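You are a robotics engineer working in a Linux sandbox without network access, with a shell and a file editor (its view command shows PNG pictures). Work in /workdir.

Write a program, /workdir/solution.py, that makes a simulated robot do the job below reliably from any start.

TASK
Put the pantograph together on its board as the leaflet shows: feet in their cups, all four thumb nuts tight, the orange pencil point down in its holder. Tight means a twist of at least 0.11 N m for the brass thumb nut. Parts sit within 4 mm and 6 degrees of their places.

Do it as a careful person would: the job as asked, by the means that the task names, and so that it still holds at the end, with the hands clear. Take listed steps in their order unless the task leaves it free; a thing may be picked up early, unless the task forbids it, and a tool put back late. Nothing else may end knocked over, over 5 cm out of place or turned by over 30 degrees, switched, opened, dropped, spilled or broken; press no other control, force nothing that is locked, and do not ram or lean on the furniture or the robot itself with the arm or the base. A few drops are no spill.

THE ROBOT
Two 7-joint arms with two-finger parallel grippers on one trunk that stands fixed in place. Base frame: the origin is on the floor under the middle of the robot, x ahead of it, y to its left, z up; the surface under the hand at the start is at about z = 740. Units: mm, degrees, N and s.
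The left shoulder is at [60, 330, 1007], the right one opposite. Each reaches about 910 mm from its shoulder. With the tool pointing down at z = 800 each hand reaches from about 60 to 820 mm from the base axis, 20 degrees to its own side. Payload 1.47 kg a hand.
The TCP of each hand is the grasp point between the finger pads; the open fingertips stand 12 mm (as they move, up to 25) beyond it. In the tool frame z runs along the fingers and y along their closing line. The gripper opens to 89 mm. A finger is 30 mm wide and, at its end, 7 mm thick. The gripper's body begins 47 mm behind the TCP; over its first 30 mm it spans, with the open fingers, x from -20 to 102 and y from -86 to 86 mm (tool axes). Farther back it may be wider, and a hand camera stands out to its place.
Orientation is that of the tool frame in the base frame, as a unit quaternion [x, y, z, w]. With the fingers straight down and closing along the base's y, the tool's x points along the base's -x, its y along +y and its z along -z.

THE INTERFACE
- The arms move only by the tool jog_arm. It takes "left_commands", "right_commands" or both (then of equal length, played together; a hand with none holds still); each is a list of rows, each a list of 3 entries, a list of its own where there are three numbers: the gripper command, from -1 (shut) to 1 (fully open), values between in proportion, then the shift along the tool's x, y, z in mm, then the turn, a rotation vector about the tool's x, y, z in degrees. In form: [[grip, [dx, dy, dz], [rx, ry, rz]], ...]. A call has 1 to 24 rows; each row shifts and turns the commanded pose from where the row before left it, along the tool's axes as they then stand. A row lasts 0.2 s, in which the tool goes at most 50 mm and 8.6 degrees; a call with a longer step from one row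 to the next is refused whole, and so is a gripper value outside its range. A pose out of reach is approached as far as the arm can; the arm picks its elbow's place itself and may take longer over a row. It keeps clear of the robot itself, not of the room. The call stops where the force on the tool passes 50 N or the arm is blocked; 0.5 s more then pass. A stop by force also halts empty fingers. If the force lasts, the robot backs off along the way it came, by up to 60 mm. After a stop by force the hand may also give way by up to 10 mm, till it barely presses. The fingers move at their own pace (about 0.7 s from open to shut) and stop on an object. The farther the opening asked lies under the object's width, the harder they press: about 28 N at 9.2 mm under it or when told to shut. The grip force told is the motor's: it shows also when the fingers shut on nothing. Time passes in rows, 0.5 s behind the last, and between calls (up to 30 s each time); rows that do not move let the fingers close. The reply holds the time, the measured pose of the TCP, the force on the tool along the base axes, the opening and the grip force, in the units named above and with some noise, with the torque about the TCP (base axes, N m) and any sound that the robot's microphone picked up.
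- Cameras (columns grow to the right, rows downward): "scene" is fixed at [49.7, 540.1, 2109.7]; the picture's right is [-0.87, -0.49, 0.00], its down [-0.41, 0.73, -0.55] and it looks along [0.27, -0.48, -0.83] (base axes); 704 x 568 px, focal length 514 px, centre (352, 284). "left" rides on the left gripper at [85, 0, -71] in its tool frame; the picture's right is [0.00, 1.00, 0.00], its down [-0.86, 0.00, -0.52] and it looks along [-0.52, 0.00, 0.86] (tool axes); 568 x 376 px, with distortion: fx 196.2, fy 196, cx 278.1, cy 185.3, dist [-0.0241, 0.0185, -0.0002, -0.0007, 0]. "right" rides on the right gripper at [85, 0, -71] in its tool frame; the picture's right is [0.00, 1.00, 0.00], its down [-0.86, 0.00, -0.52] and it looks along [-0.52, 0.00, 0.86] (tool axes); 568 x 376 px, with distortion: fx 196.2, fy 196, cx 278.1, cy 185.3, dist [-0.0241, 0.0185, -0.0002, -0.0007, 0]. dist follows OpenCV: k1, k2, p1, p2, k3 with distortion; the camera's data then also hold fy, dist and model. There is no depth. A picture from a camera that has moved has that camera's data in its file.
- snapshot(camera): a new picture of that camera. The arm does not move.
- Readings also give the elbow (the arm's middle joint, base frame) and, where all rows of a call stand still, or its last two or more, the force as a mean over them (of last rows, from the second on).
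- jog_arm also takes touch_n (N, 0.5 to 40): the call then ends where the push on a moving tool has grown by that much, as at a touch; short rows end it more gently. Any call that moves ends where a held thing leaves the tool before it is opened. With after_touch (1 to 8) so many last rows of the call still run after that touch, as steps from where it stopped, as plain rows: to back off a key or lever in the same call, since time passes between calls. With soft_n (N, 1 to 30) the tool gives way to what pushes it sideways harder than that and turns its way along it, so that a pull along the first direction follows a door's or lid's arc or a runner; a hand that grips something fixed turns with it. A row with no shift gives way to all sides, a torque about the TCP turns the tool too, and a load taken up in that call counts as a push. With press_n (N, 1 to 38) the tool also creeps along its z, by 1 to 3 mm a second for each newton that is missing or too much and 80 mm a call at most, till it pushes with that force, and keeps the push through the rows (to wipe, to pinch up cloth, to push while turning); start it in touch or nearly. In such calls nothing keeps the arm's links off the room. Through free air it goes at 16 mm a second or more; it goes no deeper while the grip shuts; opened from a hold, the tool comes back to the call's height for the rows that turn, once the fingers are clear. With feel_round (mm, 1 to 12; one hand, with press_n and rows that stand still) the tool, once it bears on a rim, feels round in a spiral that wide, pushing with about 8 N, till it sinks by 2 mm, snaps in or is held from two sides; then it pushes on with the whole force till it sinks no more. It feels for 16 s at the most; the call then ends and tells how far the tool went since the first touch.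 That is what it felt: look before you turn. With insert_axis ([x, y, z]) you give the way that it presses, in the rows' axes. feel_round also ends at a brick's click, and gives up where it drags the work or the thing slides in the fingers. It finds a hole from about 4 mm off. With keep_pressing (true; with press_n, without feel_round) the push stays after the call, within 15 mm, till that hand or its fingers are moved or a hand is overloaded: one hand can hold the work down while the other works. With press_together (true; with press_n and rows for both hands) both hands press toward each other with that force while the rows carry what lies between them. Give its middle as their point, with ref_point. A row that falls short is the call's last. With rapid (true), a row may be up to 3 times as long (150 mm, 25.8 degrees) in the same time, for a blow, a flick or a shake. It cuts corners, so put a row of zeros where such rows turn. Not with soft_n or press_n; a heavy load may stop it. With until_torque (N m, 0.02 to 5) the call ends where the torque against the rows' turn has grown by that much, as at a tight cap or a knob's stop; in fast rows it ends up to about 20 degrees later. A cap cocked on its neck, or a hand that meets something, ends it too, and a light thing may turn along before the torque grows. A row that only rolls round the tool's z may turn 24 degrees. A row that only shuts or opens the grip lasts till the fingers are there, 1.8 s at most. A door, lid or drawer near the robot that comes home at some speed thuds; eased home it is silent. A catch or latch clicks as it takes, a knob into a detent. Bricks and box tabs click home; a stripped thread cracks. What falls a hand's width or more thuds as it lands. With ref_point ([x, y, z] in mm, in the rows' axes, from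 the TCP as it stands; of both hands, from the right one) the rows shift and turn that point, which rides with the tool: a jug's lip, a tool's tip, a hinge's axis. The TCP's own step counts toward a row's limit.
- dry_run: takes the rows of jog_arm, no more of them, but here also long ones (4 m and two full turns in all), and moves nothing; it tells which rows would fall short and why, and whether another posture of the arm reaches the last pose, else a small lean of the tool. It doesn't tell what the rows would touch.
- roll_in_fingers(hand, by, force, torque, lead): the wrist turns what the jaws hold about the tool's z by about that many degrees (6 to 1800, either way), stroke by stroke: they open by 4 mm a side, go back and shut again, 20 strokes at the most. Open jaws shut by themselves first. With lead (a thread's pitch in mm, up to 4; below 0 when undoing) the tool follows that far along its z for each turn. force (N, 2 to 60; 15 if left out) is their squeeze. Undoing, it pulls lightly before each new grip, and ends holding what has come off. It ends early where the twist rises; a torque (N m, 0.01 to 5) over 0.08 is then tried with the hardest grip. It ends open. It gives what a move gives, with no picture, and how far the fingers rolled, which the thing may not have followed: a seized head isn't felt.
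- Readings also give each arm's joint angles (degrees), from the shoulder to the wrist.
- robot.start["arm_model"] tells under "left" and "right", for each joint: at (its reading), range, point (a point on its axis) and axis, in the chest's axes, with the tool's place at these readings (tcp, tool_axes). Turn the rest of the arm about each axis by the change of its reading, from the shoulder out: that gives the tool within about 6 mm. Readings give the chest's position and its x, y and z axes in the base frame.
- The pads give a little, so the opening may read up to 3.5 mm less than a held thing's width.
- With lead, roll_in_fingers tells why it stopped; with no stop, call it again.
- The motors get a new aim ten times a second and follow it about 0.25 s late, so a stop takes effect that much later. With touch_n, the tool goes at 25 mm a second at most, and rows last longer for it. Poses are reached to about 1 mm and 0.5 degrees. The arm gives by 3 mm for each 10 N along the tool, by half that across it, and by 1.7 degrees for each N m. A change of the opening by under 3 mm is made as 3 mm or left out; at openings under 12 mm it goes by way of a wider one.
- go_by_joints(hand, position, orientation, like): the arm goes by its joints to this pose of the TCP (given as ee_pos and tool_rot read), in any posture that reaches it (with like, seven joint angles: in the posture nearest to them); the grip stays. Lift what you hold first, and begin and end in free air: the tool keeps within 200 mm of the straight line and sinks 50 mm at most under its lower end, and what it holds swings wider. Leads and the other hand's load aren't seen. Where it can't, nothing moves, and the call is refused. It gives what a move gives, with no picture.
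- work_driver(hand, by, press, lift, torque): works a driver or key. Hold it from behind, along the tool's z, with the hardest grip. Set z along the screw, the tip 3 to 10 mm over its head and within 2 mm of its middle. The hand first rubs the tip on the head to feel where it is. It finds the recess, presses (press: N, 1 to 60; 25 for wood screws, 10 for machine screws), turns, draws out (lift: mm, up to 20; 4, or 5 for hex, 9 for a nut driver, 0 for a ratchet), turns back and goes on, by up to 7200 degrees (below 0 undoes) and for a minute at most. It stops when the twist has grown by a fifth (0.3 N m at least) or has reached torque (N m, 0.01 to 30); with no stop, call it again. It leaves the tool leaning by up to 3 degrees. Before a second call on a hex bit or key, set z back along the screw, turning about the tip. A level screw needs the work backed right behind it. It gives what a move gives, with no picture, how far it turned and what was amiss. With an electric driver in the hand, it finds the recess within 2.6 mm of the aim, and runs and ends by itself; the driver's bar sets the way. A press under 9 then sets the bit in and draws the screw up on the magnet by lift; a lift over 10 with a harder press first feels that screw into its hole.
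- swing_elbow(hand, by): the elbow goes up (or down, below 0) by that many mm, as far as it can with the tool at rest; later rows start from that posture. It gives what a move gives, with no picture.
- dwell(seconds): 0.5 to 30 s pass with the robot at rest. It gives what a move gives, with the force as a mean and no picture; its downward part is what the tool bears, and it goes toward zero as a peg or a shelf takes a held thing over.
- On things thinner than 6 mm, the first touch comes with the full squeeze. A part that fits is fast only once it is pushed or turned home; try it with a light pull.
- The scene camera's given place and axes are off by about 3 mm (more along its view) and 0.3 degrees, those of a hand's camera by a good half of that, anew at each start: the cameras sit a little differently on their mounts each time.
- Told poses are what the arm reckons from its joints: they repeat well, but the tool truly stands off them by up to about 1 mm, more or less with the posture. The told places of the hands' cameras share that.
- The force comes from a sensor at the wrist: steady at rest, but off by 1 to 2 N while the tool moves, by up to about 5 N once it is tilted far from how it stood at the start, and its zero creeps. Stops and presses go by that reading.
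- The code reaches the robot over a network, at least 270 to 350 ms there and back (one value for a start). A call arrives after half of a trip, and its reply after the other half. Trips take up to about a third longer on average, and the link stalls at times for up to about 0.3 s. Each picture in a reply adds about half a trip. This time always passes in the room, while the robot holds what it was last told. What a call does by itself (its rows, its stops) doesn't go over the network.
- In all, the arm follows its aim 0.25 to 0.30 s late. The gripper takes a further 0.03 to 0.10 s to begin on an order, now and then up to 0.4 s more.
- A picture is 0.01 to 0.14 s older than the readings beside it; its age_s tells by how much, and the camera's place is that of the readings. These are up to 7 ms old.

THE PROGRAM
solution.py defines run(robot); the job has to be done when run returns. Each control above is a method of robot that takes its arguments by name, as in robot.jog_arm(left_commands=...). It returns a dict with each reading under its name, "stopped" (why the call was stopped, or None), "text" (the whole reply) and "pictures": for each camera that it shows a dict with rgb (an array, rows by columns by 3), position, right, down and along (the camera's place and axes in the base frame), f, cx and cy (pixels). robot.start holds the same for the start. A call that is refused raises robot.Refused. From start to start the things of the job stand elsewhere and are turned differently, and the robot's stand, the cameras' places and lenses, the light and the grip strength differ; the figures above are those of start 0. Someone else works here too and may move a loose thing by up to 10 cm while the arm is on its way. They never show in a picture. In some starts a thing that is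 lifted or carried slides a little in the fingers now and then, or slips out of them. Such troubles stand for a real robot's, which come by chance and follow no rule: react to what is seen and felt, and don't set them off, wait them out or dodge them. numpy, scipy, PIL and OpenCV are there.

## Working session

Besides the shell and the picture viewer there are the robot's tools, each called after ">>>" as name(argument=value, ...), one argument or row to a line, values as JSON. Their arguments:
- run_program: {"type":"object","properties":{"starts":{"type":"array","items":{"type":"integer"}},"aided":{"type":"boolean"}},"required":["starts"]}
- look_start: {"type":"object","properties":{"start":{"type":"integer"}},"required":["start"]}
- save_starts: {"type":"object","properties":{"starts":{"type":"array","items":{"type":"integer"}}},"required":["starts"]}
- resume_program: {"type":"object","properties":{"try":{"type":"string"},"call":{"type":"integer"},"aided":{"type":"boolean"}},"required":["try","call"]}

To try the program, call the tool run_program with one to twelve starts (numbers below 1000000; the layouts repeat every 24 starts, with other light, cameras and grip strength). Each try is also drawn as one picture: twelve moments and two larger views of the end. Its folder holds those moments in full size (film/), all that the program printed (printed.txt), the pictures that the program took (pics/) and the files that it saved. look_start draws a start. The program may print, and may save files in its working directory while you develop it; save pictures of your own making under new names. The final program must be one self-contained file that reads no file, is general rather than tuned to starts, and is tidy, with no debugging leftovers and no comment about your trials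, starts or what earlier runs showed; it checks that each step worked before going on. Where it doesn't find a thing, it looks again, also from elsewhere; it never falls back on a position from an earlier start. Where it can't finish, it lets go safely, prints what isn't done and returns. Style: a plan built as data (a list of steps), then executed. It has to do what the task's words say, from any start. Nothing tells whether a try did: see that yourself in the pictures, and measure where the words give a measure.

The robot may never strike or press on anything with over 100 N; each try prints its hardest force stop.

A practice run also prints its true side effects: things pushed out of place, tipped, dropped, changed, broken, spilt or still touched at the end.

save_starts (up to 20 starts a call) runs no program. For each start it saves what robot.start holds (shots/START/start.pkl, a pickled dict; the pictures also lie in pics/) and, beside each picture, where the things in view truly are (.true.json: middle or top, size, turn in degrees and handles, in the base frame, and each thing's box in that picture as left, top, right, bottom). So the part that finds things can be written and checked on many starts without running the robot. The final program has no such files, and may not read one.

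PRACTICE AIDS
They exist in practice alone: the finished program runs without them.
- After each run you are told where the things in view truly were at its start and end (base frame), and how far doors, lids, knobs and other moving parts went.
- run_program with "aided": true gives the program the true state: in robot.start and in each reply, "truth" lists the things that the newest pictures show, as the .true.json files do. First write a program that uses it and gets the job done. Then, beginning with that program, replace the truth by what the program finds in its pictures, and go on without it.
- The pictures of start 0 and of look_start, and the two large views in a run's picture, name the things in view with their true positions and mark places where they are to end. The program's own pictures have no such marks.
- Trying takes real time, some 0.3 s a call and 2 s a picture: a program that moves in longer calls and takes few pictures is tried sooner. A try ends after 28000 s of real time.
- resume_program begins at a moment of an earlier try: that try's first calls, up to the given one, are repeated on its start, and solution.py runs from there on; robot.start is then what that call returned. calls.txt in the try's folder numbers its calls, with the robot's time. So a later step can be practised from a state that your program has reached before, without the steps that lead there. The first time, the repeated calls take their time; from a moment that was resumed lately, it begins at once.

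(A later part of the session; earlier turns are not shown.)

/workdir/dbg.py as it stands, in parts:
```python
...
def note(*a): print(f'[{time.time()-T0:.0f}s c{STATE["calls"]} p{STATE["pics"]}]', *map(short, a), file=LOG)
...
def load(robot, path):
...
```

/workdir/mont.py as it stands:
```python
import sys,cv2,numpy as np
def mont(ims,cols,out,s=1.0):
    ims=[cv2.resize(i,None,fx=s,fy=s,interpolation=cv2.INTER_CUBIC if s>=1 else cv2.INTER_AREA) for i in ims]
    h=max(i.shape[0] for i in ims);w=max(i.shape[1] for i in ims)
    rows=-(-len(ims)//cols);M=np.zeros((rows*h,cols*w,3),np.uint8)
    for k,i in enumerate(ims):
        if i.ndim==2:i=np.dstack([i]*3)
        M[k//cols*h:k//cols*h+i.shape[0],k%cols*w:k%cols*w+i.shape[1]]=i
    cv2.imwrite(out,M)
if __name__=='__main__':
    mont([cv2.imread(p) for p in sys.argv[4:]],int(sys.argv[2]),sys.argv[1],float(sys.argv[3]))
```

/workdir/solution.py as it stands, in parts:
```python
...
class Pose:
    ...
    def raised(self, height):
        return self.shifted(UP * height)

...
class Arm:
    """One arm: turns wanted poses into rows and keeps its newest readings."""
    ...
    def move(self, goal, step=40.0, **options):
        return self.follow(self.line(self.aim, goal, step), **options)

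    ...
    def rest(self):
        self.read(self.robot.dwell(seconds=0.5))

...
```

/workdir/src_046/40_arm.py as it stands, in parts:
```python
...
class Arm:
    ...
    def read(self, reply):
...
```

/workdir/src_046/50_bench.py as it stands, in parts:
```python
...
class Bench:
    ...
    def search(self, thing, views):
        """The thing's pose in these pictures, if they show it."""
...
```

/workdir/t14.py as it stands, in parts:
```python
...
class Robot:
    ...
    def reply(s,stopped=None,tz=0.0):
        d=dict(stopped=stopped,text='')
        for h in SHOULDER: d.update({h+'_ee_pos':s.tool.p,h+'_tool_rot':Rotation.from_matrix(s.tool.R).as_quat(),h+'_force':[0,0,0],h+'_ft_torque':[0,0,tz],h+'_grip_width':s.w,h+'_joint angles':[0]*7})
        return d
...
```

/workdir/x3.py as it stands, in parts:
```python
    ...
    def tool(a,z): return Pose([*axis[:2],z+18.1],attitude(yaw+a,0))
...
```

View /workdir/runs/046_start128/film.png

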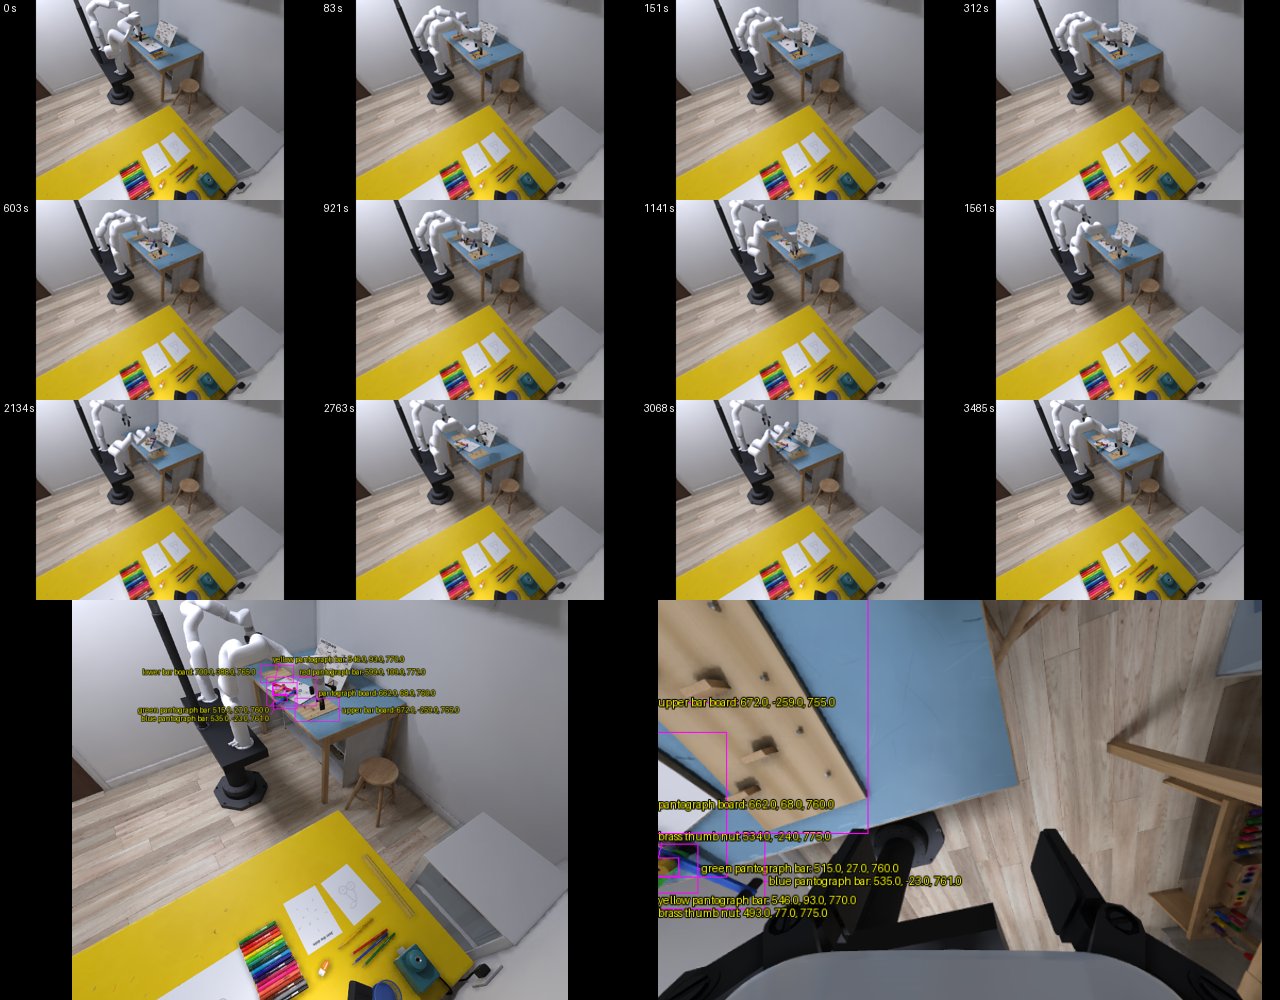

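```bash
cd /workdir && ls runs/046_start128/pics/*.png | sed 's/.*\///;s/.png//' | sort -n | tail -150 | tr '\n' ' '; echo; cat runs/046_start128/pics/$(ls runs/046_start128/pics | grep json | sort -n | tail -1) | head -c 600; echo; awk '$4=="snapshot"{printf "%s@%s ", $1, $2}' runs/046_start128/calls.txt | tail -c 1900
```

```text
1241_right 1244_right 1247_right 1253_right 1256_right 1259_right 1262_right 1265_right 1269_right 1274_right 1277_right 1280_right 1285_left 1291_left 1294_left 1297_left 1300_left 1303_left 1306_left 1309_left 1312_left 1315_left 1320_right 1329_right 1342_right 1345_right 1348_right 1351_right 1355_right 1358_right 1361_right 1364_right 1367_right 1374_left 1377_left 1380_left 1385_left 1388_left 1391_left 1394_left 1399_right 1402_right 1406_right 1409_right 1415_right 1418_right 1421_right 1424_right 1427_right 1430_right 1434_left 1437_left 1440_left 1444_left 1447_left 1450_left 1453_left 1456_left 1459_left 1462_left 1465_left 1468_left 1472_left 1476_left 1479_left 1482_left 1485_left 1488_left 1491_left 1494_left 1497_left 1501_left 1504_left 1507_left 1513_left 1516_left 1519_left 1522_left 1527_right 1530_right 1533_right 1536_right 1542_right 1545_right 1548_right 1551_right 1554_right 1558_right 1562_left 1565_left 1568_left 1572_left 1575_left 1578_left 1581_left 1584_left 1587_left 1590_left 1593_left 1596_left 1600_left 1603_left 1606_left 1610_left 1613_left 1616_left 1619_left 1622_left 1625_left 1630_left 1633_left 1637_left 1642_left 1645_left 1648_left 1651_left 1656_right 1659_right 1662_right 1665_right 1671_right 1674_right 1677_right 1680_right 1683_right 1686_right 1690_left 1693_left 1696_left 1700_left 1703_left 1706_left 1709_left 1712_left 1715_left 1718_left 1721_left 1724_left 1729_left 1732_left 1735_left 1738_left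 1741_left 1744_left 1747_left 1750_left 1753_left 1757_left 1760_left 1763_left 
{"position": [476.3, 30.9, 886.7], "right": [-0.7379, 0.675, -0.0024], "down": [0.5788, 0.6345, 0.5122], "along": [0.3473, 0.3766, -0.8588], "f": 196.2, "cx": 278.1, "cy": 185.3, "fy": 196.0, "dist": [-0.0241, 0.0185, -0.0002, -0.0007, 0], "model": "radial", "age_s": 0.027}
1.1 1139@2377.3 1142@2383.4 1147@2400.0 1154@2413.5 1157@2417.6 1160@2421.9 1163@2425.5 1168@2435.4 1171@2440.0 1174@2444.1 1177@2448.0 1183@2461.5 1186@2469.3 1189@2476.6 1192@2481.4 1195@2488.5 1198@2494.1 1203@2502.1 1206@2508.3 1209@2514.5 1214@2531.2 1220@2542.9 1223@2549.8 1226@2556.6 1229@2561.5 1232@2567.6 1235@2572.7 1238@2577.8 1241@2583.6 1244@2589.4 1249@2606.2 1258@2621.1 1270@2645.8 1273@2653.1 1276@2660.5 1279@2665.4 1283@2674.0 1286@2679.5 1289@2684.9 1292@2690.8 1295@2696.5 1302@2711.2 1305@2717.2 1308@2722.9 1313@2733.4 1316@2738.2 1319@2743.2 1322@2747.2 1327@2756.5 1330@2760.4 1333@2764.5 1336@2768.6 1342@2783.8 1345@2791.2 1348@2798.5 1351@2803.2 1354@2810.2 1357@2815.9 1361@2827.6 1364@2833.5 1367@2839.3 1371@2850.1 1374@2857.0 1377@2863.8 1380@2868.6 1383@2874.8 1386@2879.9 1389@2885.0 1392@2891.1 1395@2897.0 1399@2907.3 1402@2914.1 1405@2920.8 1408@2925.5 1411@2931.8 1414@2936.9 1417@2942.4 1420@2948.3 1423@2954.2 1427@2963.8 1430@2969.6 1433@2975.5 1439@2988.2 1442@2992.3 1445@2996.7 1448@3000.6 1453@3009.9 1456@3013.6 1459@3018.6 1462@3022.6 1468@3037.7 1471@3045.2 1474@3052.5 1477@3057.3 1480@3064.3 1483@3069.8 1487@3081.5 1490@3087.2 1493@3092.9 1497@3103.6 1500@3110.4 1503@3117.1 1506@3121.8 1509@3127.8 1512@3132.9 1515@3138.5 1518@3144.3 1521@3150.1 1525@3159.7 1528@3165.4 1531@3171.1 1535@3181.9 1538@3188.6 1541@3195.3 1544@3200.1 1547@3206.4 1550@3211.6 1555@3219.5 1558@3225.4 1561@3231.2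 1566@3241.5 1569@3245.6 1572@3249.8 1575@3253.5 1580@3262.9 1583@3266.8 1586@3270.8 1589@3274.8 1595@3288.1 1598@3295.5 1601@3302.9 1604@3307.8 1607@3314.7 1610@3320.3 1614@3331.9 1617@3337.6 1620@3343.4 1624@3353.9 1627@3360.7 1630@3367.6 1633@3372.3 1636@3378.4 1639@3383.6 1642@3388.7 1645@3394.6 1648@3400.3 1652@3410.8 1655@3417.6 1658@3424.3 1661@3429.1 1664@3435.4 1667@3440.6 1670@3446.1 1673@3451.9 1676@3457.7 1680@3467.2 1683@3473.1 1686@3478.8 
```

```bash
cd /workdir && python3 - <<'E'
import glob,os,json
snaps=[l.split() for l in open('runs/046_start128/calls.txt') if 'snapshot' in l]
pics=sorted([p for p in glob.glob('runs/046_start128/pics/*.png') if not os.path.basename(p).startswith('000')],key=lambda p:int(os.path.basename(p).split('_')[0]))
print(len(snaps),len(pics))
for s,p in zip(snaps,pics):
    if 1500<float(s[1])<2700:
        j=json.load(open(p[:-4]+'.json'))
        print(s[0],s[1],os.path.basename(p)[:-4],[round(x) for x in j['position']],end=' | ')
E
```

```text
305 305
720 1517.0 781_left [714, 222, 919] | 723 1523.1 784_left [801, 116, 922] | 726 1529.2 787_left [672, 72, 919] | 731 1542.1 792_right [612, -279, 885] | 734 1547.9 795_right [709, -362, 885] | 737 1553.6 798_right [604, -434, 884] | 741 1562.8 803_right [668, -443, 875] | 748 1573.9 810_right [673, -438, 860] | 751 1581.0 813_right [693, 30, 886] | 759 1596.2 821_right [587, 58, 893] | 762 1602.0 824_right [712, 40, 894] | 765 1607.6 827_right [662, -78, 893] | 772 1625.3 834_left [654, -44, 924] | 780 1638.3 842_left [654, -44, 907] | 784 1645.8 847_left [779, 18, 939] | 787 1649.3 850_left [778, -34, 939] | 809 1689.8 872_left [716, 85, 912] | 812 1696.3 875_left [780, -34, 934] | 815 1702.5 878_left [646, -54, 912] | 820 1717.5 883_right [657, 43, 921] | 824 1727.5 887_right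 [724, -97, 920] | 828 1736.9 892_right [743, 37, 951] | 959 2034.2 1026_right [657, 43, 915] | 962 2040.5 1029_right [780, 16, 933] | 965 2046.9 1032_right [725, -97, 915] | 969 2056.6 1036_right [778, -300, 874] | 972 2063.1 1039_right [871, -383, 901] | 975 2069.6 1042_right [768, -455, 874] | 982 2083.5 1049_right [836, -391, 919] | 991 2098.2 1058_right [835, -391, 904] | 995 2105.5 1062_right [807, 96, 948] | 998 2109.1 1065_right [833, 52, 948] | 1108 2312.8 1177_right [690, 92, 893] | 1111 2320.1 1180_right [808, 65, 942] | 1114 2327.5 1183_right [763, -46, 892] | 1117 2332.3 1186_right [806, -32, 933] | 1120 2339.2 1189_right [785, 79, 960] | 1123 2344.8 1192_right [728, 118, 933] | 1126 2350.1 1195_right [574, 60, 923] | 1129 2355.8 1198_right [699, 45, 922] | 1132 2361.5 1201_right [651, -74, 922] | 1136 2371.1 1206_right [609, 77, 908] | 1139 2377.3 1209_right [745, 65, 919] | 1142 2383.4 1212_right [686, -58, 908] | 1147 2400.0 1217_left [749, -8, 934] | 1154 2413.5 1224_left [582, 421, 1050] | 1157 2417.6 1227_left [722, 400, 1050] | 1160 2421.9 1230_left [722, 131, 1050] | 1163 2425.5 1233_left [582, 110, 1050] | 1168 2435.4 1238_right [572, -121, 1049] | 1171 2440.0 1241_right [721, -100, 1050] | 1174 2444.1 1244_right [731, -340, 1050] | 1177 2448.0 1247_right [571, -360, 1050] | 1183 2461.5 1253_right [690, 92, 892] | 1186 2469.3 1256_right [808, 66, 942] | 1189 2476.6 1259_right [763, -46, 892] | 1192 2481.4 1262_right [806, -32, 932] | 1195 2488.5 1265_right [786, 80, 960] | 1198 2494.1 1269_right [726, 119, 932] | 1203 2502.1 1274_right [604, 77, 922] | 1206 2508.3 1277_right [740, 66, 933] | 1209 2514.5 1280_right [682, -58, 921] | 1214 2531.2 1285_left [749, -8, 930] | 1220 2542.9 1291_left [774, 160, 907] | 1223 2549.8 1294_left [837, 56, 941] | 1226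 2556.6 1297_left [722, 14, 907] | 1229 2561.5 1300_left [760, -7, 940] | 1232 2567.6 1303_left [846, 78, 960] | 1235 2572.7 1306_left [816, 154, 940] | 1238 2577.8 1309_left [696, 110, 929] | 1241 2583.6 1312_left [754, -3, 929] | 1244 2589.4 1315_left [629, -29, 929] | 1249 2606.2 1320_right [746, 68, 942] | 1258 2621.1 1329_right [747, 70, 926] | 1270 2645.8 1342_right [691, 92, 890] | 1273 2653.1 1345_right [810, 66, 940] | 1276 2660.5 1348_right [764, -46, 891] | 1279 2665.4 1351_right [807, -32, 931] | 1283 2674.0 1355_right [786, 81, 961] | 1286 2679.5 1358_right [726, 120, 934] | 1289 2684.9 1361_right [581, 62, 916] | 1292 2690.8 1364_right [707, 45, 917] | 1295 2696.5 1367_right [658, -72, 916] | 
```

```bash
cd /workdir && python3 mont.py v/a.png 3 1.0 runs/046_start128/pics/{1026_right,1029_right,1032_right,1042_right,1049_right,1058_right,1062_right,1065_right,1177_right,1180_right,1183_right,1186_right}.png; sed -n '995,1108p' runs/046_start128/calls.txt | awk '{printf "%s:%s:%s ", $1,$2,substr($4,1,4)}'
```

```text
995:2105.5:snap 996:2107.3:jog_ 997:2108.7:dwel 998:2109.1:snap 999:2111.6:jog_ 1000:2113.5:jog_ 1001:2115.4:jog_ 1002:2117.1:jog_ 1003:2118.8:jog_ 1004:2121.5:jog_ 1005:2124.3:jog_ 1006:2126.0:jog_ 1007:2127.2:jog_ 1008:2128.9:jog_ 1009:2130.8:jog_ 1010:2132.5:jog_ 1011:2134.2:jog_ 1012:2135.9:jog_ 1013:2137.8:jog_ 1014:2139.8:jog_ 1015:2141.2:jog_ 1016:2143.0:jog_ 1017:2144.7:jog_ 1018:2146.5:jog_ 1019:2148.2:jog_ 1020:2149.9:jog_ 1021:2152.8:jog_ 1022:2154.7:jog_ 1023:2156.0:jog_ 1024:2157.7:jog_ 1025:2159.4:jog_ 1026:2161.2:jog_ 1027:2163.0:jog_ 1028:2164.8:jog_ 1029:2167.1:jog_ 1030:2168.6:jog_ 1031:2170.1:jog_ 1032:2171.9:jog_ 1033:2173.7:jog_ 1034:2175.5:jog_ 1035:2177.3:jog_ 1036:2179.8:jog_ 1037:2181.9:jog_ 1038:2183.2:jog_ 1039:2185.0:jog_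 1040:2186.8:jog_ 1041:2188.6:jog_ 1042:2190.3:jog_ 1043:2192.1:jog_ 1044:2194.7:jog_ 1045:2196.5:jog_ 1046:2197.8:jog_ 1047:2199.7:jog_ 1048:2201.4:jog_ 1049:2203.2:jog_ 1050:2204.9:jog_ 1051:2206.7:jog_ 1052:2209.0:jog_ 1053:2210.9:jog_ 1054:2212.2:jog_ 1055:2214.0:jog_ 1056:2215.8:jog_ 1057:2217.6:jog_ 1058:2219.3:jog_ 1059:2221.1:jog_ 1060:2223.6:jog_ 1061:2225.0:jog_ 1062:2226.4:jog_ 1063:2228.1:jog_ 1064:2229.9:jog_ 1065:2231.6:jog_ 1066:2233.5:jog_ 1067:2235.3:jog_ 1068:2237.8:jog_ 1069:2239.6:jog_ 1070:2241.8:jog_ 1071:2243.2:jog_ 1072:2245.0:jog_ 1073:2246.7:jog_ 1074:2248.4:jog_ 1075:2250.2:jog_ 1076:2252.0:jog_ 1077:2254.9:jog_ 1078:2256.8:jog_ 1079:2258.3:jog_ 1080:2260.2:jog_ 1081:2261.9:jog_ 1082:2263.7:jog_ 1083:2265.4:jog_ 1084:2267.1:jog_ 1085:2269.8:jog_ 1086:2271.8:jog_ 1087:2273.2:jog_ 1088:2274.9:jog_ 1089:2276.7:jog_ 1090:2278.4:jog_ 1091:2280.1:jog_ 1092:2281.9:jog_ 1093:2284.2:jog_ 1094:2286.2:jog_ 1095:2287.6:jog_ 1096:2290.5:jog_ 1097:2292.5:swin 1098:2293.9:dwel 1099:2295.7:jog_ 1100:2298.1:jog_ 1101:2300.7:jog_ 1102:2302.0:jog_ 1103:2304.2:jog_ 1104:2306.1:jog_ 1105:2309.4:jog_ 1106:2311.0:jog_ 1107:2312.4:dwel 1108:2312.8:snap 
```

View /workdir/v/a.png

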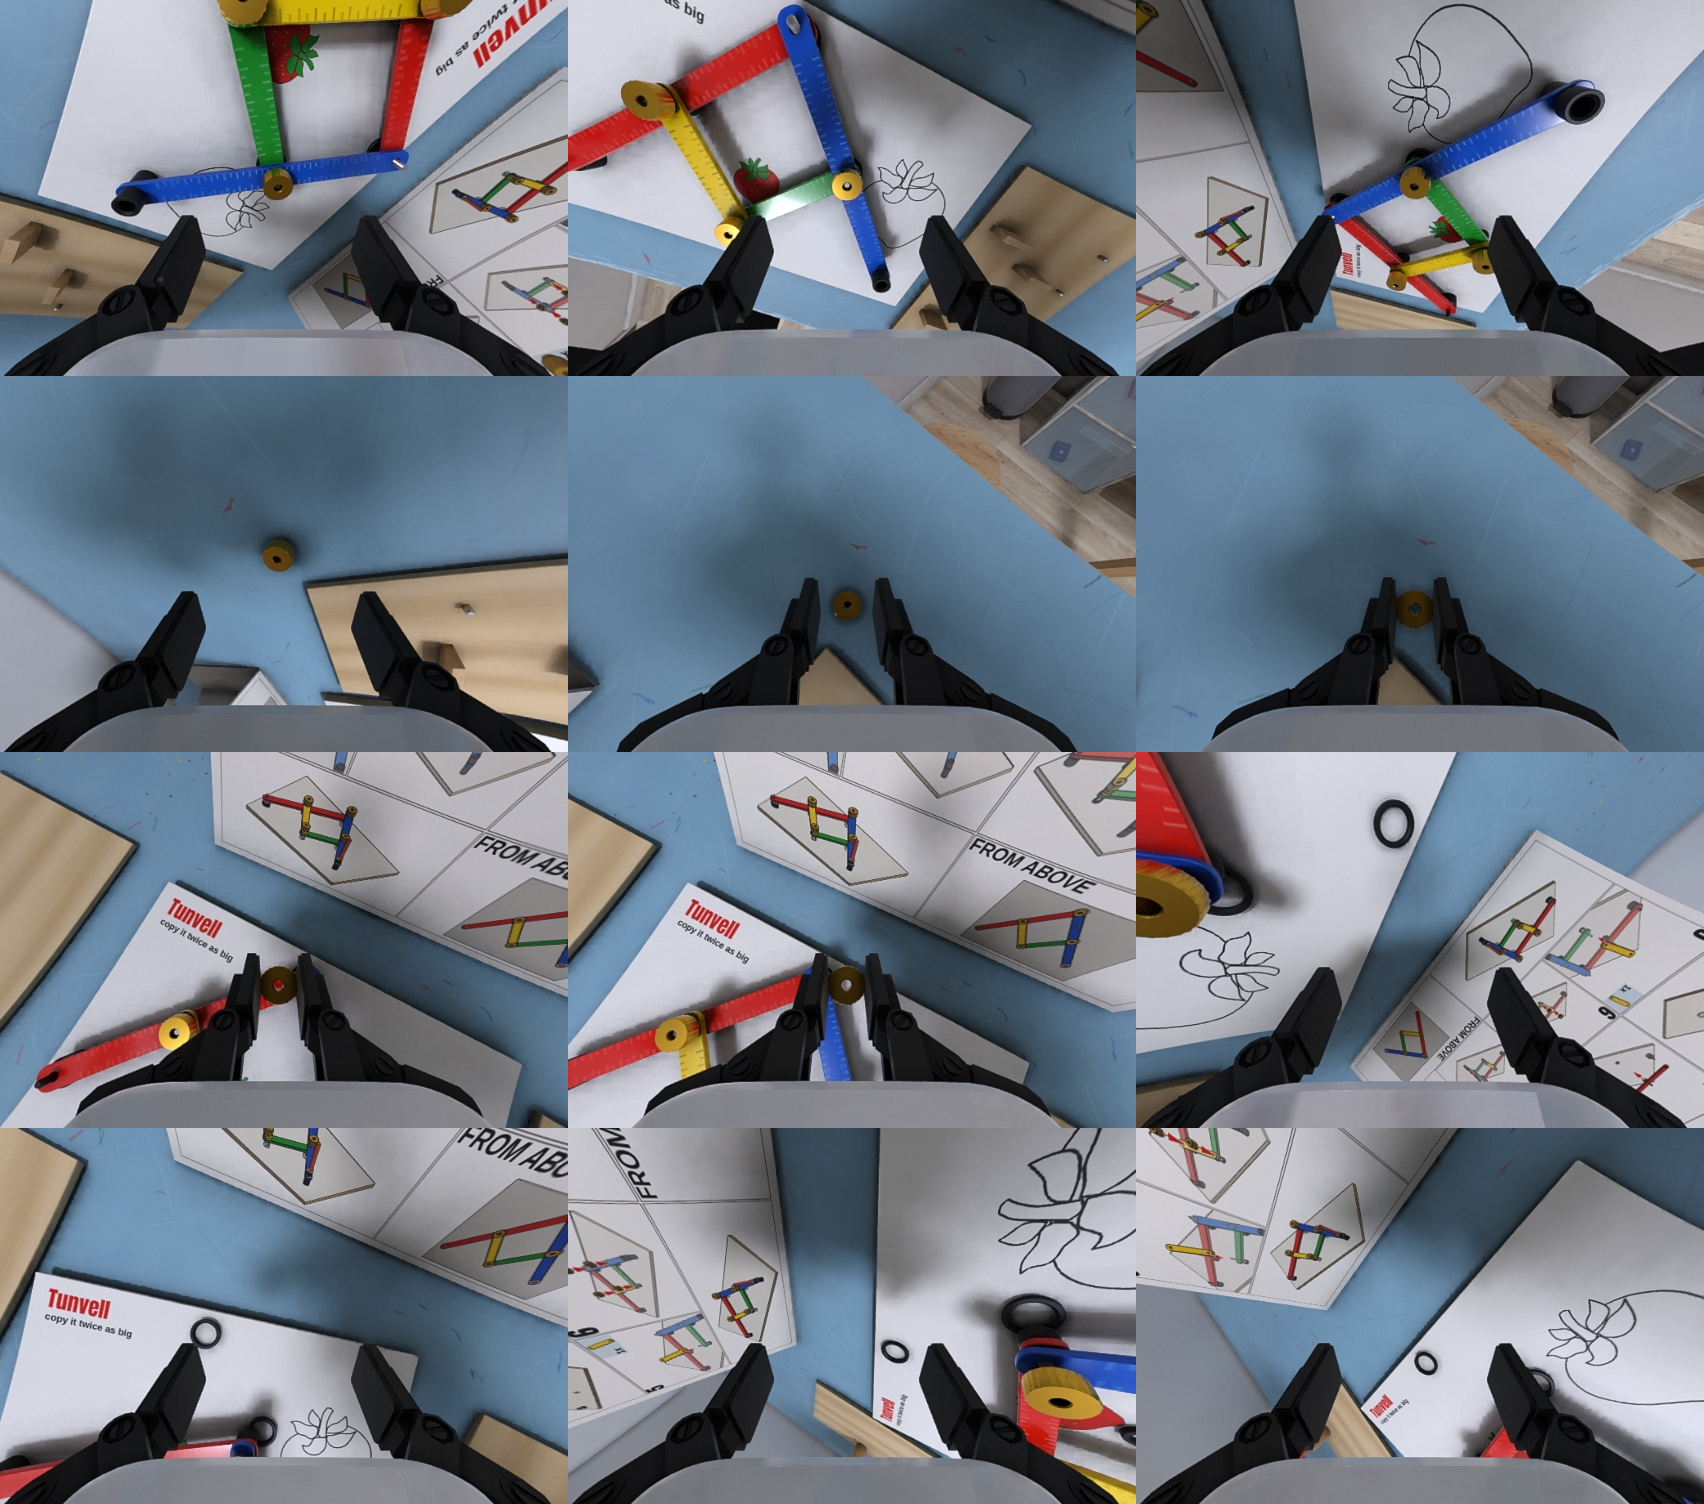

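```bash
cd /workdir && python3 - <<'E'
import cv2,numpy as np
from mont import mont
R='runs/046_start128/pics/'
def crop(n,x,y,r=60):
    i=cv2.imread(R+n+'.png'); i=cv2.copyMakeBorder(i,r,r,r,r,cv2.BORDER_CONSTANT); return i[y:y+2*r,x:x+2*r]
mont([crop('1026_right',385,160),crop('1029_right',228,40),crop('1032_right',200,210),crop('1058_right',278,232),crop('1062_right',278,232),crop('1065_right',278,232),crop('1177_right',50,140),crop('1183_right',490,260)],4,'v/a.png',3.5)
E
cat x13.py; cat dbg.py; cat st.sh; cat build.sh plan.sh; for a in 751 787; do :; done; sed -n '751,760p;787,809p' runs/046_start128/calls.txt | awk '{printf "%s:%s:%s ", $1,$2,substr($4,1,4)}'
```

```text
@guarded
def run(robot):
    arms = {s: Arm(robot, s) for s in SHOULDER}
    nut = np.array([816.0, 127.0, 788.5])
    arm = min(arms.values(), key=lambda a: np.linalg.norm(a.tool.p - nut)); arm.asked = 34.0
    arm.rest(); r = robot.snapshot(camera=arm.side)
    for t in r.get('truth', []): note(str({k: t[k] for k in ('name', 'centre', 'yaw', 'tilt', 'foot_top_z') if k in t}))
    view = arm.look()
    pose, s = fit(NUT, Pose(nut), [view], (2, 2, .3, 0, 0, 0))
    held = arm.tool.inverse() @ pose; note('held', arm.side, arm.tool, held, s, arm.opening); held.p[1] = 0
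    for sign, count in ((-1, 9), (1, 14)):
        zero = idle_twist(arm, held); arm.grip(0.0)
        for k in range(count):
            arm.follow(screw_path(arm, held, sign * 3.0, 3.0)); note('twist', sign * 3 * (k + 1), twist_on(arm, held) - zero, arm.force, arm.opening)
        arm.grip(34.0); note('zero', idle_twist(arm, held) - zero)
        for t in robot.snapshot(camera=arm.side).get('truth', []):
            if 'nut' in t['name'] and t['centre'][0] > 800: note(str({k: t[k] for k in ('centre', 'yaw', 'tilt', 'foot_top_z')}))
    arm.withdraw(34.0)


import time, pickle, traceback
np.set_printoptions(precision=2, suppress=True, linewidth=250)
LOG = open('log.txt', 'a', buffering=1); T0 = time.time(); STATE = dict(calls=0, clock=0, pics=2)
def short(x):
    if isinstance(x, Pose): return f'<{x.p.round(1)} y{x.yaw:.1f} t{x.tilt:.1f}>' if x.p.ndim == 1 else '<poses>'
    if isinstance(x, (float, np.floating)): return f'{x:.2f}'
    if isinstance(x, (tuple, list)): return '(' + ' '.join(map(short, x)) + ')' if len(x) < 7 else '[..]'
    if isinstance(x, Thing): return x.kind.name
    if isinstance(x, Kind): return x.name
    if isinstance(x, Arm): return x.side
    if isinstance(x, np.ndarray): return str(x) if x.size < 13 else '[.]'
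    return str(x) if isinstance(x, (str, int, bool, type(None), np.integer, np.bool_, np.str_)) else '.'
def note(*a): print(f'[{time.time()-T0:.0f}s c{STATE["calls"]} p{STATE["pics"]}]', *map(short, a), file=LOG)
def traced(owner, name, args=True):
    f = getattr(owner, name) if owner else globals()[name]
    def g(*a, **k):
        try: r = f(*a, **k)
        except Trouble as e: note(name, 'TROUBLE', str(e)); raise
        note(name, *(a[1 if owner else 0:] if args else ()), '->', r); return r
    setattr(owner, name, g) if owner else globals().__setitem__(name, g)
_read = Arm.read
def read(self, reply):
    _read(self, reply); STATE['clock'] = reply.get('clock')
    if reply.get('stopped') and 'as was asked' not in str(reply['stopped']) and 'amount asked' not in str(reply['stopped']): note('STOP', self.side, reply['stopped'][:70])
    if 'sound' in reply['text'].lower() or 'heard' in reply['text'].lower(): note('SOUND', [l for l in reply['text'].splitlines() if 'sound' in l.lower() or 'heard' in l.lower()])
    if abs(self.joints[4]) > 100 or self.joints[5] < 3 or abs(self.joints[6]) > 170: note('JOINTS', self.side, self.joints.round())
    print(STATE['calls'], self.side[0], self.tool.p.round(), angles_of(self.tool.R).round(), 'J', self.joints.round(), 'E', np.round(reply[self.side + '_elbow']), 'P', np.round(posture(self.side, self.tool)), 'w', self.opening, 'F', self.force, self.torque, file=JLOG)
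JLOG = open('joints.txt', 'a', buffering=1)
Arm.read = read
VIEWS = []
_look = Arm.look
def look(self):
    v = _look(self); STATE['pics'] += 1; v.n = STATE['pics']
    VIEWS.append(dict(n=v.n, side=self.side, tool=(self.told.p, self.told.R), joints=self.joints, zeros=self.zeros, opening=self.opening, mount=(self.mount.p, self.mount.R))); pickle.dump(VIEWS, open('views.pkl', 'wb')); return v
Arm.look = look
FITS = []
_fit = fit
def fit(kind, pose, views, slack, *a, **k):
    r = _fit(kind, pose, views, slack, *a, **k)
    import sys
    who = sys._getframe(1).f_code.co_name
    if who not in ('best_fit', '<listcomp>', 'find_board', 'find_trays'):
        note('  fit', who, kind, [v.n for v in views][:6], 's', r[1], r[0], 'd', (pose.inverse() @ r[0]).p, turn_of(pose.R.T @ r[0].R), *([r[2][:6], r[2][6:]] if len(r) > 2 else []))
    return r
class Counting:
    def __init__(self, robot): self._r = robot
    def __getattr__(self, n):
        f = getattr(self._r, n)
        if n in ('start', 'Refused'): return f
        def g(*a, **k):
            STATE['calls'] += 1; return f(*a, **k)
        return g
for n in ('pick', 'put_down', 'locate', 'nut_spots', 'review', 'recover'): traced(Bench, n)
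_gauge = Hold.gauge
def gauge(self, views):
    before = self.pose
    try: _gauge(self, views)
    finally: note('gauge', self.thing, self.pose, 'd', self.pose.p - before.p, turn_of(self.pose.R @ before.R.T), 'w', self.arm.opening, 'tool', angles_of(self.arm.tool.R).round())
Hold.gauge = gauge
traced(Grips, 'relay', False)
for n in ('find_bar', 'find_pencil', 'find_nut'): traced(None, n)
def P_(p): return None if p is None else (p.p, p.R)
def save(bench, name='state'):
    pickle.dump(dict(parts={k.name: P_(t.pose) for k, t in bench.parts.items()}, board=P_(bench.board.pose), trays=[P_(t.pose) for t in bench.trays],
        nuts=[P_(t.pose) for t in bench.nuts], backdrop=bench.backdrop, mounts={s: P_(a.mount) for s, a in bench.arms.items()}, calls=STATE['calls'], zeros={s: a.zeros for s, a in bench.arms.items()},
        parked=set(bench.parked), seated=[t in bench.seated for t in [*bench.parts.values(),*bench.nuts]], fitted={(k.name,x):bench.nuts.index(n) for (k,x),n in bench.fitted.items()}, asked={s: a.asked for s, a in bench.arms.items()}), open(name + '.pkl', 'wb')); note('SAVED', name)
def load(robot, path):
    import glob, zlib, base64
    st = pickle.loads(zlib.decompress(base64.b64decode(path))); bench = Bench(robot); Q = lambda p: None if p is None else Pose(*p)
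    for k, t in bench.parts.items(): t.pose = Q(st['parts'][k.name])
    bench.board.pose = Q(st['board']); bench.trays = [Thing(k, Q(p)) for k, p in zip((STAND_TRAY, RACK_TRAY), st['trays'])]
    bench.nuts = [Thing(NUT, Q(p)) for p in st['nuts']]; bench.backdrop = st['backdrop']; bench.parked = st.get('parked', set())
    bench.fitted = {({k.name: k for k in bench.parts}[k], x): bench.nuts[i] for (k, x), i in st.get('fitted', {}).items()}
    bench.seated += [t for t, s in zip([*bench.parts.values(),*bench.nuts], st.get('seated', [1,1,1,1])) if s]
    for s, a in bench.arms.items(): a.mount = Q(st['mounts'][s]); a.zeros = st.get('zeros', {}).get(s, np.zeros(7)); a.read(a.reply); a.aim = a.tool; a.asked = st.get('asked', {}).get(s, 89.0)
    return bench
def guarded(f):
    def run(robot):
        try: f(Counting(robot))
        except Exception as e: print(repr(e)[:200]); print(traceback.format_exc(), file=LOG)
    return run
#!/bin/bash
# st.sh runprefix name -> st.py with SAVED state; prints the call number
python3 - "$1" "$2" <<'PY'
import sys,glob,zlib,base64,pickle
f=glob.glob(f'/workdir/runs/{sys.argv[1]}*/{sys.argv[2]}.pkl')[0]; b=open(f,'rb').read()
open('/workdir/st.py','w').write('\nSAVED=%r\n'%base64.b64encode(zlib.compress(b)).decode()); print(f,'calls',pickle.loads(b)['calls'])
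PY
#!/bin/bash
# build.sh [experiment.py]  -> solution.py
cd /workdir
if [ -n "$1" ]; then cat src/[0-8]*.py "$@" > solution.py; else cat src/*.py > solution.py; fi
python3 -m py_compile solution.py && wc -l solution.py
#!/bin/bash
# plan.sh "python list of step numbers" [resume]: dev build that runs those steps of the plan, saving the state after each
cd /workdir
cat > x9.py <<PY

@guarded
def run(robot):
    bench = load(robot, SAVED) if "$2" else Bench(robot)
    plan = [FIRST_STEP]
    for n in $1:
        if n and len(plan) == 1: plan += assembly_steps(bench.board.pose)
        wrong = carry_out(robot, bench, plan[n]); note('STEP', n, plan[n].words, wrong, STATE['clock'])
        if wrong: print(n, wrong); break
        bench.arms['left'].rest(); save(bench, f's{n}')
    bench.recover()
    for side in SHOULDER: bench.park(side)
PY
if [ -n "$2" ]; then ./build.sh src/90_plan.py dbg.py st.py x9.py; else ./build.sh src/90_plan.py dbg.py x9.py; fi
751:1581.0:snap 752:1582.4:jog_ 753:1584.9:jog_ 754:1586.3:jog_ 755:1588.4:jog_ 756:1590.0:jog_ 757:1594.3:jog_ 758:1595.8:dwel 759:1596.2:snap 760:1600.1:jog_ 787:1649.3:snap 788:1651.2:jog_ 789:1653.1:jog_ 790:1654.9:jog_ 791:1656.6:jog_ 792:1658.3:jog_ 793:1660.1:jog_ 794:1662.8:jog_ 795:1664.7:jog_ 796:1666.0:jog_ 797:1667.7:jog_ 798:1669.5:jog_ 799:1671.3:jog_ 800:1673.0:jog_ 801:1674.9:jog_ 802:1677.3:jog_ 803:1678.7:jog_ 804:1680.0:jog_ 805:1682.2:jog_ 806:1683.9:jog_ 807:1688.1:jog_ 808:1689.5:dwel 809:1689.8:snap 
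```

View /workdir/v/a.png

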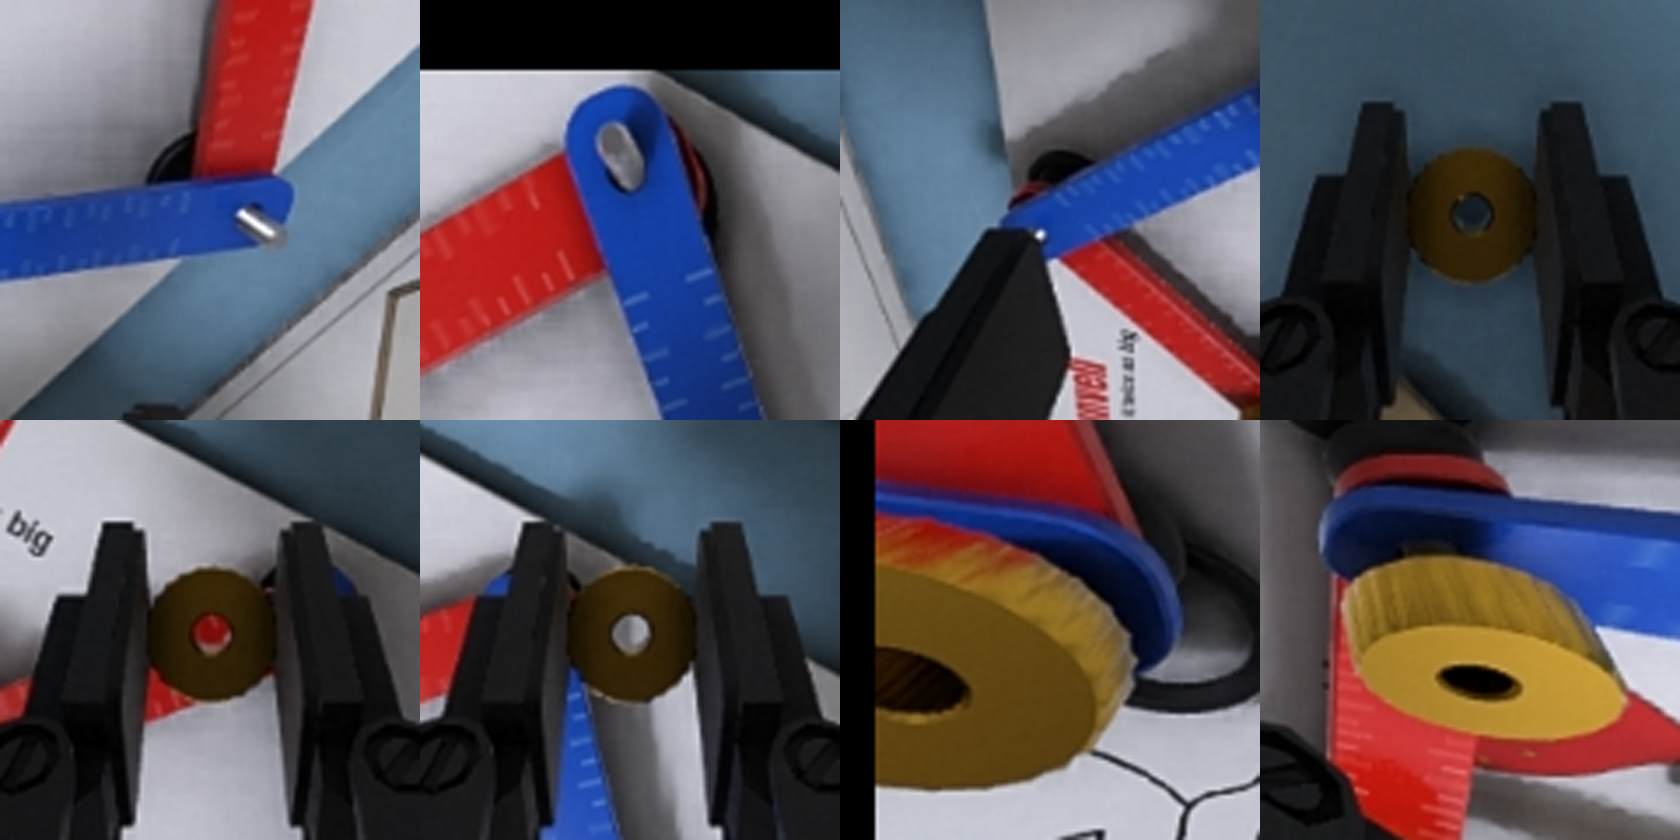

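```bash
cd /workdir && grep -hE "\] feel " runs/0{34,35,42,45}_start*/log.txt | awk '{printf "%.1f\n", int($5*2+($5<0?-0.5:0.5))/2}' | sort -n | uniq -c | tr '\n' ';'; echo; python3 - <<'E'
import glob,re
import collections
C=collections.Counter()
for f in sorted(glob.glob('runs/0[34]*_start*/log.txt')):
    L=open(f).read().splitlines()
    for i,l in enumerate(L):
        if '] feel ' in l:
            v=float(l.split()[4]); ins=[]
            for m in L[i+1:i+14]:
                if '] insert ' in m: ins.append(re.search(r'\] insert \[.*?\] (\S+)',m).group(1))
                elif 'STOP' not in m: break
            C[len(ins)]+=1
            if abs(v)>1.7 or len(ins)>2: print(f[5:18],l[:110],ins)
print(C)
E
cat src/60* src/80*
```

```text
      1 -1.5;      3 -1.0;     29 -0.5;     46 -0.0;     35 0.0;     55 0.5;      8 1.0;      2 2.0;      1 4.0;
034_start20/l [4041s c979 p135] feel 2.06 [-1.8  0.7  1. ] [-0.   -0.01 -1.  ] ['0.00']
035_start28/l [3273s c782 p123] feel 0.62 [ 1.6 -1.   0.4] [-0.46 -0.13 -0.88] ['6.00', '4.70', '5.80', '6.00', '6.00', '-0.50']
035_start33/l [1646s c569 p120] feel 3.99 [-0.3  1.4  0.3] [-0.41  0.   -0.91] ['-1.40']
035_start37/l [3320s c755 p119] feel -0.41 [-0.3  0.2  0.7] [-0.1   0.36 -0.93] ['5.09', '6.30', '4.69', '-0.00']
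035_start40/l [4622s c1084 p157] feel -0.08 [ 0.3 -0.3  1.2] [-0.31 -0.   -0.95] ['6.20', '6.20', '-0.10']
035_start42/l [2112s c543 p89] feel -0.49 [ 0.1 -1.2  1.6] [-0.15  0.56 -0.82] ['4.80', '4.70', '5.10', '0.00']
035_start43/l [1472s c499 p103] feel 1.98 [-0.2 -0.5 -0.2] [-0.47 -0.   -0.88] ['6.30', '5.10', '7.80', '7.80', '7.30', '2.10']
Counter({1: 169, 2: 14, 6: 2, 4: 2, 3: 1})


# ---------------------------------------------------------------- the bars

LOWER, UPPER = (RED, GREEN), (BLUE, YELLOW)
BARS = LOWER + UPPER


def spanning(first, second, offset=0.0):
    """The pose of a level bar with two of its points over these; `offset` is their middle along it."""
    return Pose((first + second) / 2.0, turn(UP * bearing(second - first))) @ Pose([-offset, 0.0, 0.0])


def bar_place(kind, where):
    """Where a bar belongs, going by what it is to rest on; `where` gives the pose of a kind of thing."""
    if kind in LOWER:
        board = where(BOARD)
        return spanning(*board([PIVOT, APEX] if kind is RED else [TRACER, BLUE_JOINT])).raised(17.0)
    red, green = where(RED), where(GREEN)
    if kind is BLUE:
        return spanning(red([110, 0, 0]), green([55, 0, 0]), -55.0).raised(6.0)
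    return spanning(green([-55, 0, 0]), red([0, 0, 0])).raised(6.0)


def misfit(kind, pose, place):
    """How far the worse end of a bar is from its place: sideways, and in height."""
    ends = box((12.0 - kind.half, kind.half - 12.0), (0,), (0,))
    way = -1 if kind is YELLOW and pose.R[:, 0] @ place.R[:, 0] < 0 else 1
    miss = pose(ends)[::way] - place(ends)
    return np.linalg.norm(miss[:, :2], axis=1).max(), abs(miss[:, 2]).max()


def sighted(bench, thing, views):
    """Where these pictures show a thing whose place is known, with their own small error."""
    shown = [view.without(bench.movables(thing)) for view in views]
    pose, share = fit(thing.kind, thing.pose, shown, (1.5, 1.5, 1.5, 0, 0, 0.3), (3, 2, 1.5, 1.5))
    return pose if share > 0.4 else thing.pose


def turned_like(place, pose):
    """The place, end for end if the pose has it that way round."""
    return place @ spun(UP * 180.0 * (place.R[:, 0] @ pose.R[:, 0] < 0))


def clear_way(bench, kind, doubt):
    """Takes later bars off the board, except one that is in its place on the same level."""
    for later in BARS[:BARS.index(kind):-1]:
        thing = bench.parts[later]
        beside = thing in bench.seated and (later in LOWER) == (kind in LOWER)
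        if bench.on_board(thing) and not (beside and any(bar_seated(bench, later, look) for look in range(2))):
            bench.set_aside(thing, doubt)


def seat_bar(bench, kind, doubt):
    thing, clear = bench.parts[kind], 3.0 + {RED: 15.0, GREEN: 3.0, BLUE: 18.0, YELLOW: 18.0}[kind]
    bench.unseat(thing)
    clear_way(bench, kind, doubt)
    planned = bench.fetch(thing, bar_place(kind, bench.where), doubt)
    hold, arm = bench.hold, bench.hold.arm
    views = bench.sight_over(planned.raised(clear + 22.0), 30.0)
    place = turned_like(bar_place(kind, lambda other: sighted(bench, bench.things[other], views)), planned)
    arm.move(hold.tool_for(place).raised(clear + 22.0))
    for offset in search_pattern(place.R[:, 0], 1.3):
        tool = hold.tool_for(place).shifted(offset)
        arm.settle(tool.raised(clear))
        arm.lower(tool.p[2] - 2.0)
        f = arm.force, arm.torque
        hold.gauge([arm.look()])
        note("seat", kind.name, offset, misfit(kind, thing.pose, place), arm.tool.p - tool.p, *f)
        if misfit(kind, thing.pose, place)[1] < min(4.0, clear - 3.6):
            return bench.let_go()
        arm.move(arm.aim.raised(clear + 4.0), 4.0)
    raise Trouble(f"the {kind.name} does not go down in its place")


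def clamped(bench, kind):
    """Whether a nut holds the bar in its place, itself or by a bar that lies on it."""
    under_nuts = [BLUE if x > 0 else YELLOW for (_, x), nut in bench.fitted.items() if nut in bench.seated]
    return kind in under_nuts or kind in LOWER and bool(under_nuts)


def bar_seated(bench, kind, look):
    if clamped(bench, kind):
        return True
    thing = bench.parts[kind]
    views = bench.inspect(bar_place(kind, bench.where).p, BAR_LOOKS[look])
    place = bar_place(kind, bench.where)
    board = sighted(bench, bench.board, views)
    above = [bench.parts[other] for other in UPPER if other is not kind] + bench.nuts
    guesses = [turned_like(place, thing.pose), thing.pose] if thing.pose else [place]
    covered = kind in LOWER and thing in bench.seated               # the upper bars may hide both its ends
    pose, share = best_fit(kind, guesses, [view.without(above) for view in views], (0 if covered else 3, 3, 3, 2, 3, 2))
    pose = bench.board.pose @ board.inverse() @ pose
    aside, high = misfit(kind, pose, place)
    note("check", kind.name, share, aside, high, place.inverse()(pose(box((12.0 - kind.half, kind.half - 12.0), (0,), (0,)))).ravel(), board.p - bench.board.pose.p)
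    most_aside, most_high = (5.0, 5.0) if kind in UPPER else (2.5, 3.2 if covered else 2.0)
    if share < 0.4 or aside > most_aside or high > most_high:
        return False
    bench.seat(thing, flat(*pose.p[:2], place.p[2], pose.yaw))
    return True


def frame_closed(bench, look):
    """Whether both upper bars lie on their studs; setting one can knock the other off."""
    return all(bar_seated(bench, kind, look) for kind in UPPER)


# ---------------------------------------------------------------- the pencil

HOLDER_DEPTH = 40.0


def in_holder(blue):
    """The pencil's pose with its point on the board, in the blue bar's holder."""
    return Pose((*blue([110.0, 0.0, 0.0])[:2], BOARD_TOP))


def seat_pencil(bench, doubt):
    planned = bench.fetch(bench.parts[PENCIL], in_holder(bench.where(BLUE)), doubt)
    views = bench.sight_over(planned.raised(HOLDER_DEPTH + 14.0), 26.0)
    arm = bench.hold.arm
    tool = bench.hold.tool_for(Pose(in_holder(sighted(bench, bench.parts[BLUE], views)).p, planned.R))
    arm.move(tool.raised(HOLDER_DEPTH + 14.0))
    if not arm.insert(tool, HOLDER_DEPTH, 2.5):
        raise Trouble("the pencil does not go into its holder")
    bench.let_go()


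def pencil_seated(bench, look):
    views = bench.inspect(in_holder(bench.where(BLUE))(70.0 * UP), BAR_LOOKS[look])
    thing, place = bench.parts[PENCIL], in_holder(bench.where(BLUE))
    holder = Thing(HOLDER, place)
    pose, share = best_fit(PENCIL, [place, place.raised(10.0)], [view.without([holder]) for view in views], (2, 2, 4, 2, 2, 0))
    note("pencil_seated", share, pose.p - place.p, pose)
    if share > 0.4:
        thing.pose = pose
    return share > 0.4 and np.linalg.norm(pose(20.0 * UP) - place(20.0 * UP)) < 4.0 and pose.tilt < 6.0
```

```bash
cd /workdir && cat > x15.py <<'E'

def tell(robot, arm, label):
    arm.rest(); note(label, arm.tool, 'F', arm.force, arm.torque, 'w', arm.opening)
    for t in robot.snapshot(camera=arm.side).get('truth', []):
        if 'nut' in t['name'] and t['centre'][0] > 780 or t['name'].startswith(('red', 'blue', 'pantograph')):
            note('     ', t['name'][:9], str({k: t[k] for k in ('centre', 'yaw', 'tilt', 'foot_top_z') if k in t}))

@guarded
def run(robot):
    arm = Arm(robot, 'right'); arm.asked = 0.0
    height = arm.tool.p[2] - 14.0
    note('start', arm.tool, arm.force)
    for _ in range(5):
        before = arm.tool.p[2]
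        arrived = arm.move(arm.aim.raised(height - arm.aim.p[2]), 1.5, touch_n=3.0)
        note('lower', arrived, arm.tool, arm.tool.p[2] - height - 1.0, arm.force, arm.torque, arm.opening, arm.reply['text'][:200])
        if arrived or before - arm.tool.p[2] < 1.0:
            break
    tell(robot, arm, 'down')
    for k in range(4):
        arm.move(arm.aim.raised(3.0)); tell(robot, arm, f'up {3 * k + 3}')
E
./build.sh src/90_plan.py dbg.py x15.py
```

```text
2118 solution.py
```

>>> resume_program(
  try="046_start128",
  call=1003,
  aided=true,
)

```text
start 128: the program ran to its end; ended at 2139 s after 16 calls; force stops 0; side effects: pg nut0 is still touched; picture: runs/047_start128/film.png
truly, at the start (base frame, mm): pantograph board middle [707.0, 46.0, 760.0], turned -88.0 degrees; red pantograph bar middle [700.0, 388.0, 768.0], turned 1.0 degrees; green pantograph bar middle [766.0, 276.0, 759.0], turned 175.0 degrees; blue pantograph bar middle [671.0, -199.0, 770.0], turned 1.0 degrees; yellow pantograph bar middle [672.0, -259.0, 773.0], turned 1.0 degrees; jumbo pencil middle [708.0, 449.0, 801.0], turned -89.0 degrees; brass thumb nut middle [826.0, -382.0, 748.0], turned -175.0 degrees; brass thumb nut middle [628.0, -359.0, 750.0], turned 51.0 degrees; brass thumb nut middle [586.0, -256.0, 757.0], turned -43.0 degrees; brass thumb nut middle [583.0, -305.0, 757.0], turned -141.0 degrees; upper bar board middle [672.0, -259.0, 755.0], turned -89.0 degrees
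truly, at the end (base frame, mm): pantograph board middle [708.0, 46.0, 760.0], turned -88.0 degrees; red pantograph bar middle [724.0, 138.0, 771.0], turned -40.0 degrees; green pantograph bar middle [687.0, 26.0, 771.0], turned -40.0 degrees; blue pantograph bar middle [729.0, -9.0, 772.0], turned -136.0 degrees; yellow pantograph bar middle [685.0, 100.0, 775.0], turned 44.0 degrees; jumbo pencil middle [708.0, 449.0, 801.0], turned -89.0 degrees; brass thumb nut middle [810.0, 63.0, 809.0], turned -100.0 degrees; brass thumb nut middle [729.0, -9.0, 786.0], turned -169.0 degrees; brass thumb nut middle [645.0, 62.0, 786.0], turned 19.0 degrees; brass thumb nut middle [724.0, 138.0, 786.0], turned -179.0 degrees; pantograph leaflet middle [1001.0, 23.0, 873.0], turned -85.0 degrees; lower bar board middle [700.0, 388.0, 765.0], turned -89.0 degrees; upper bar board middle [672.0, -259.0, 755.0], turned -89.0 degrees
```

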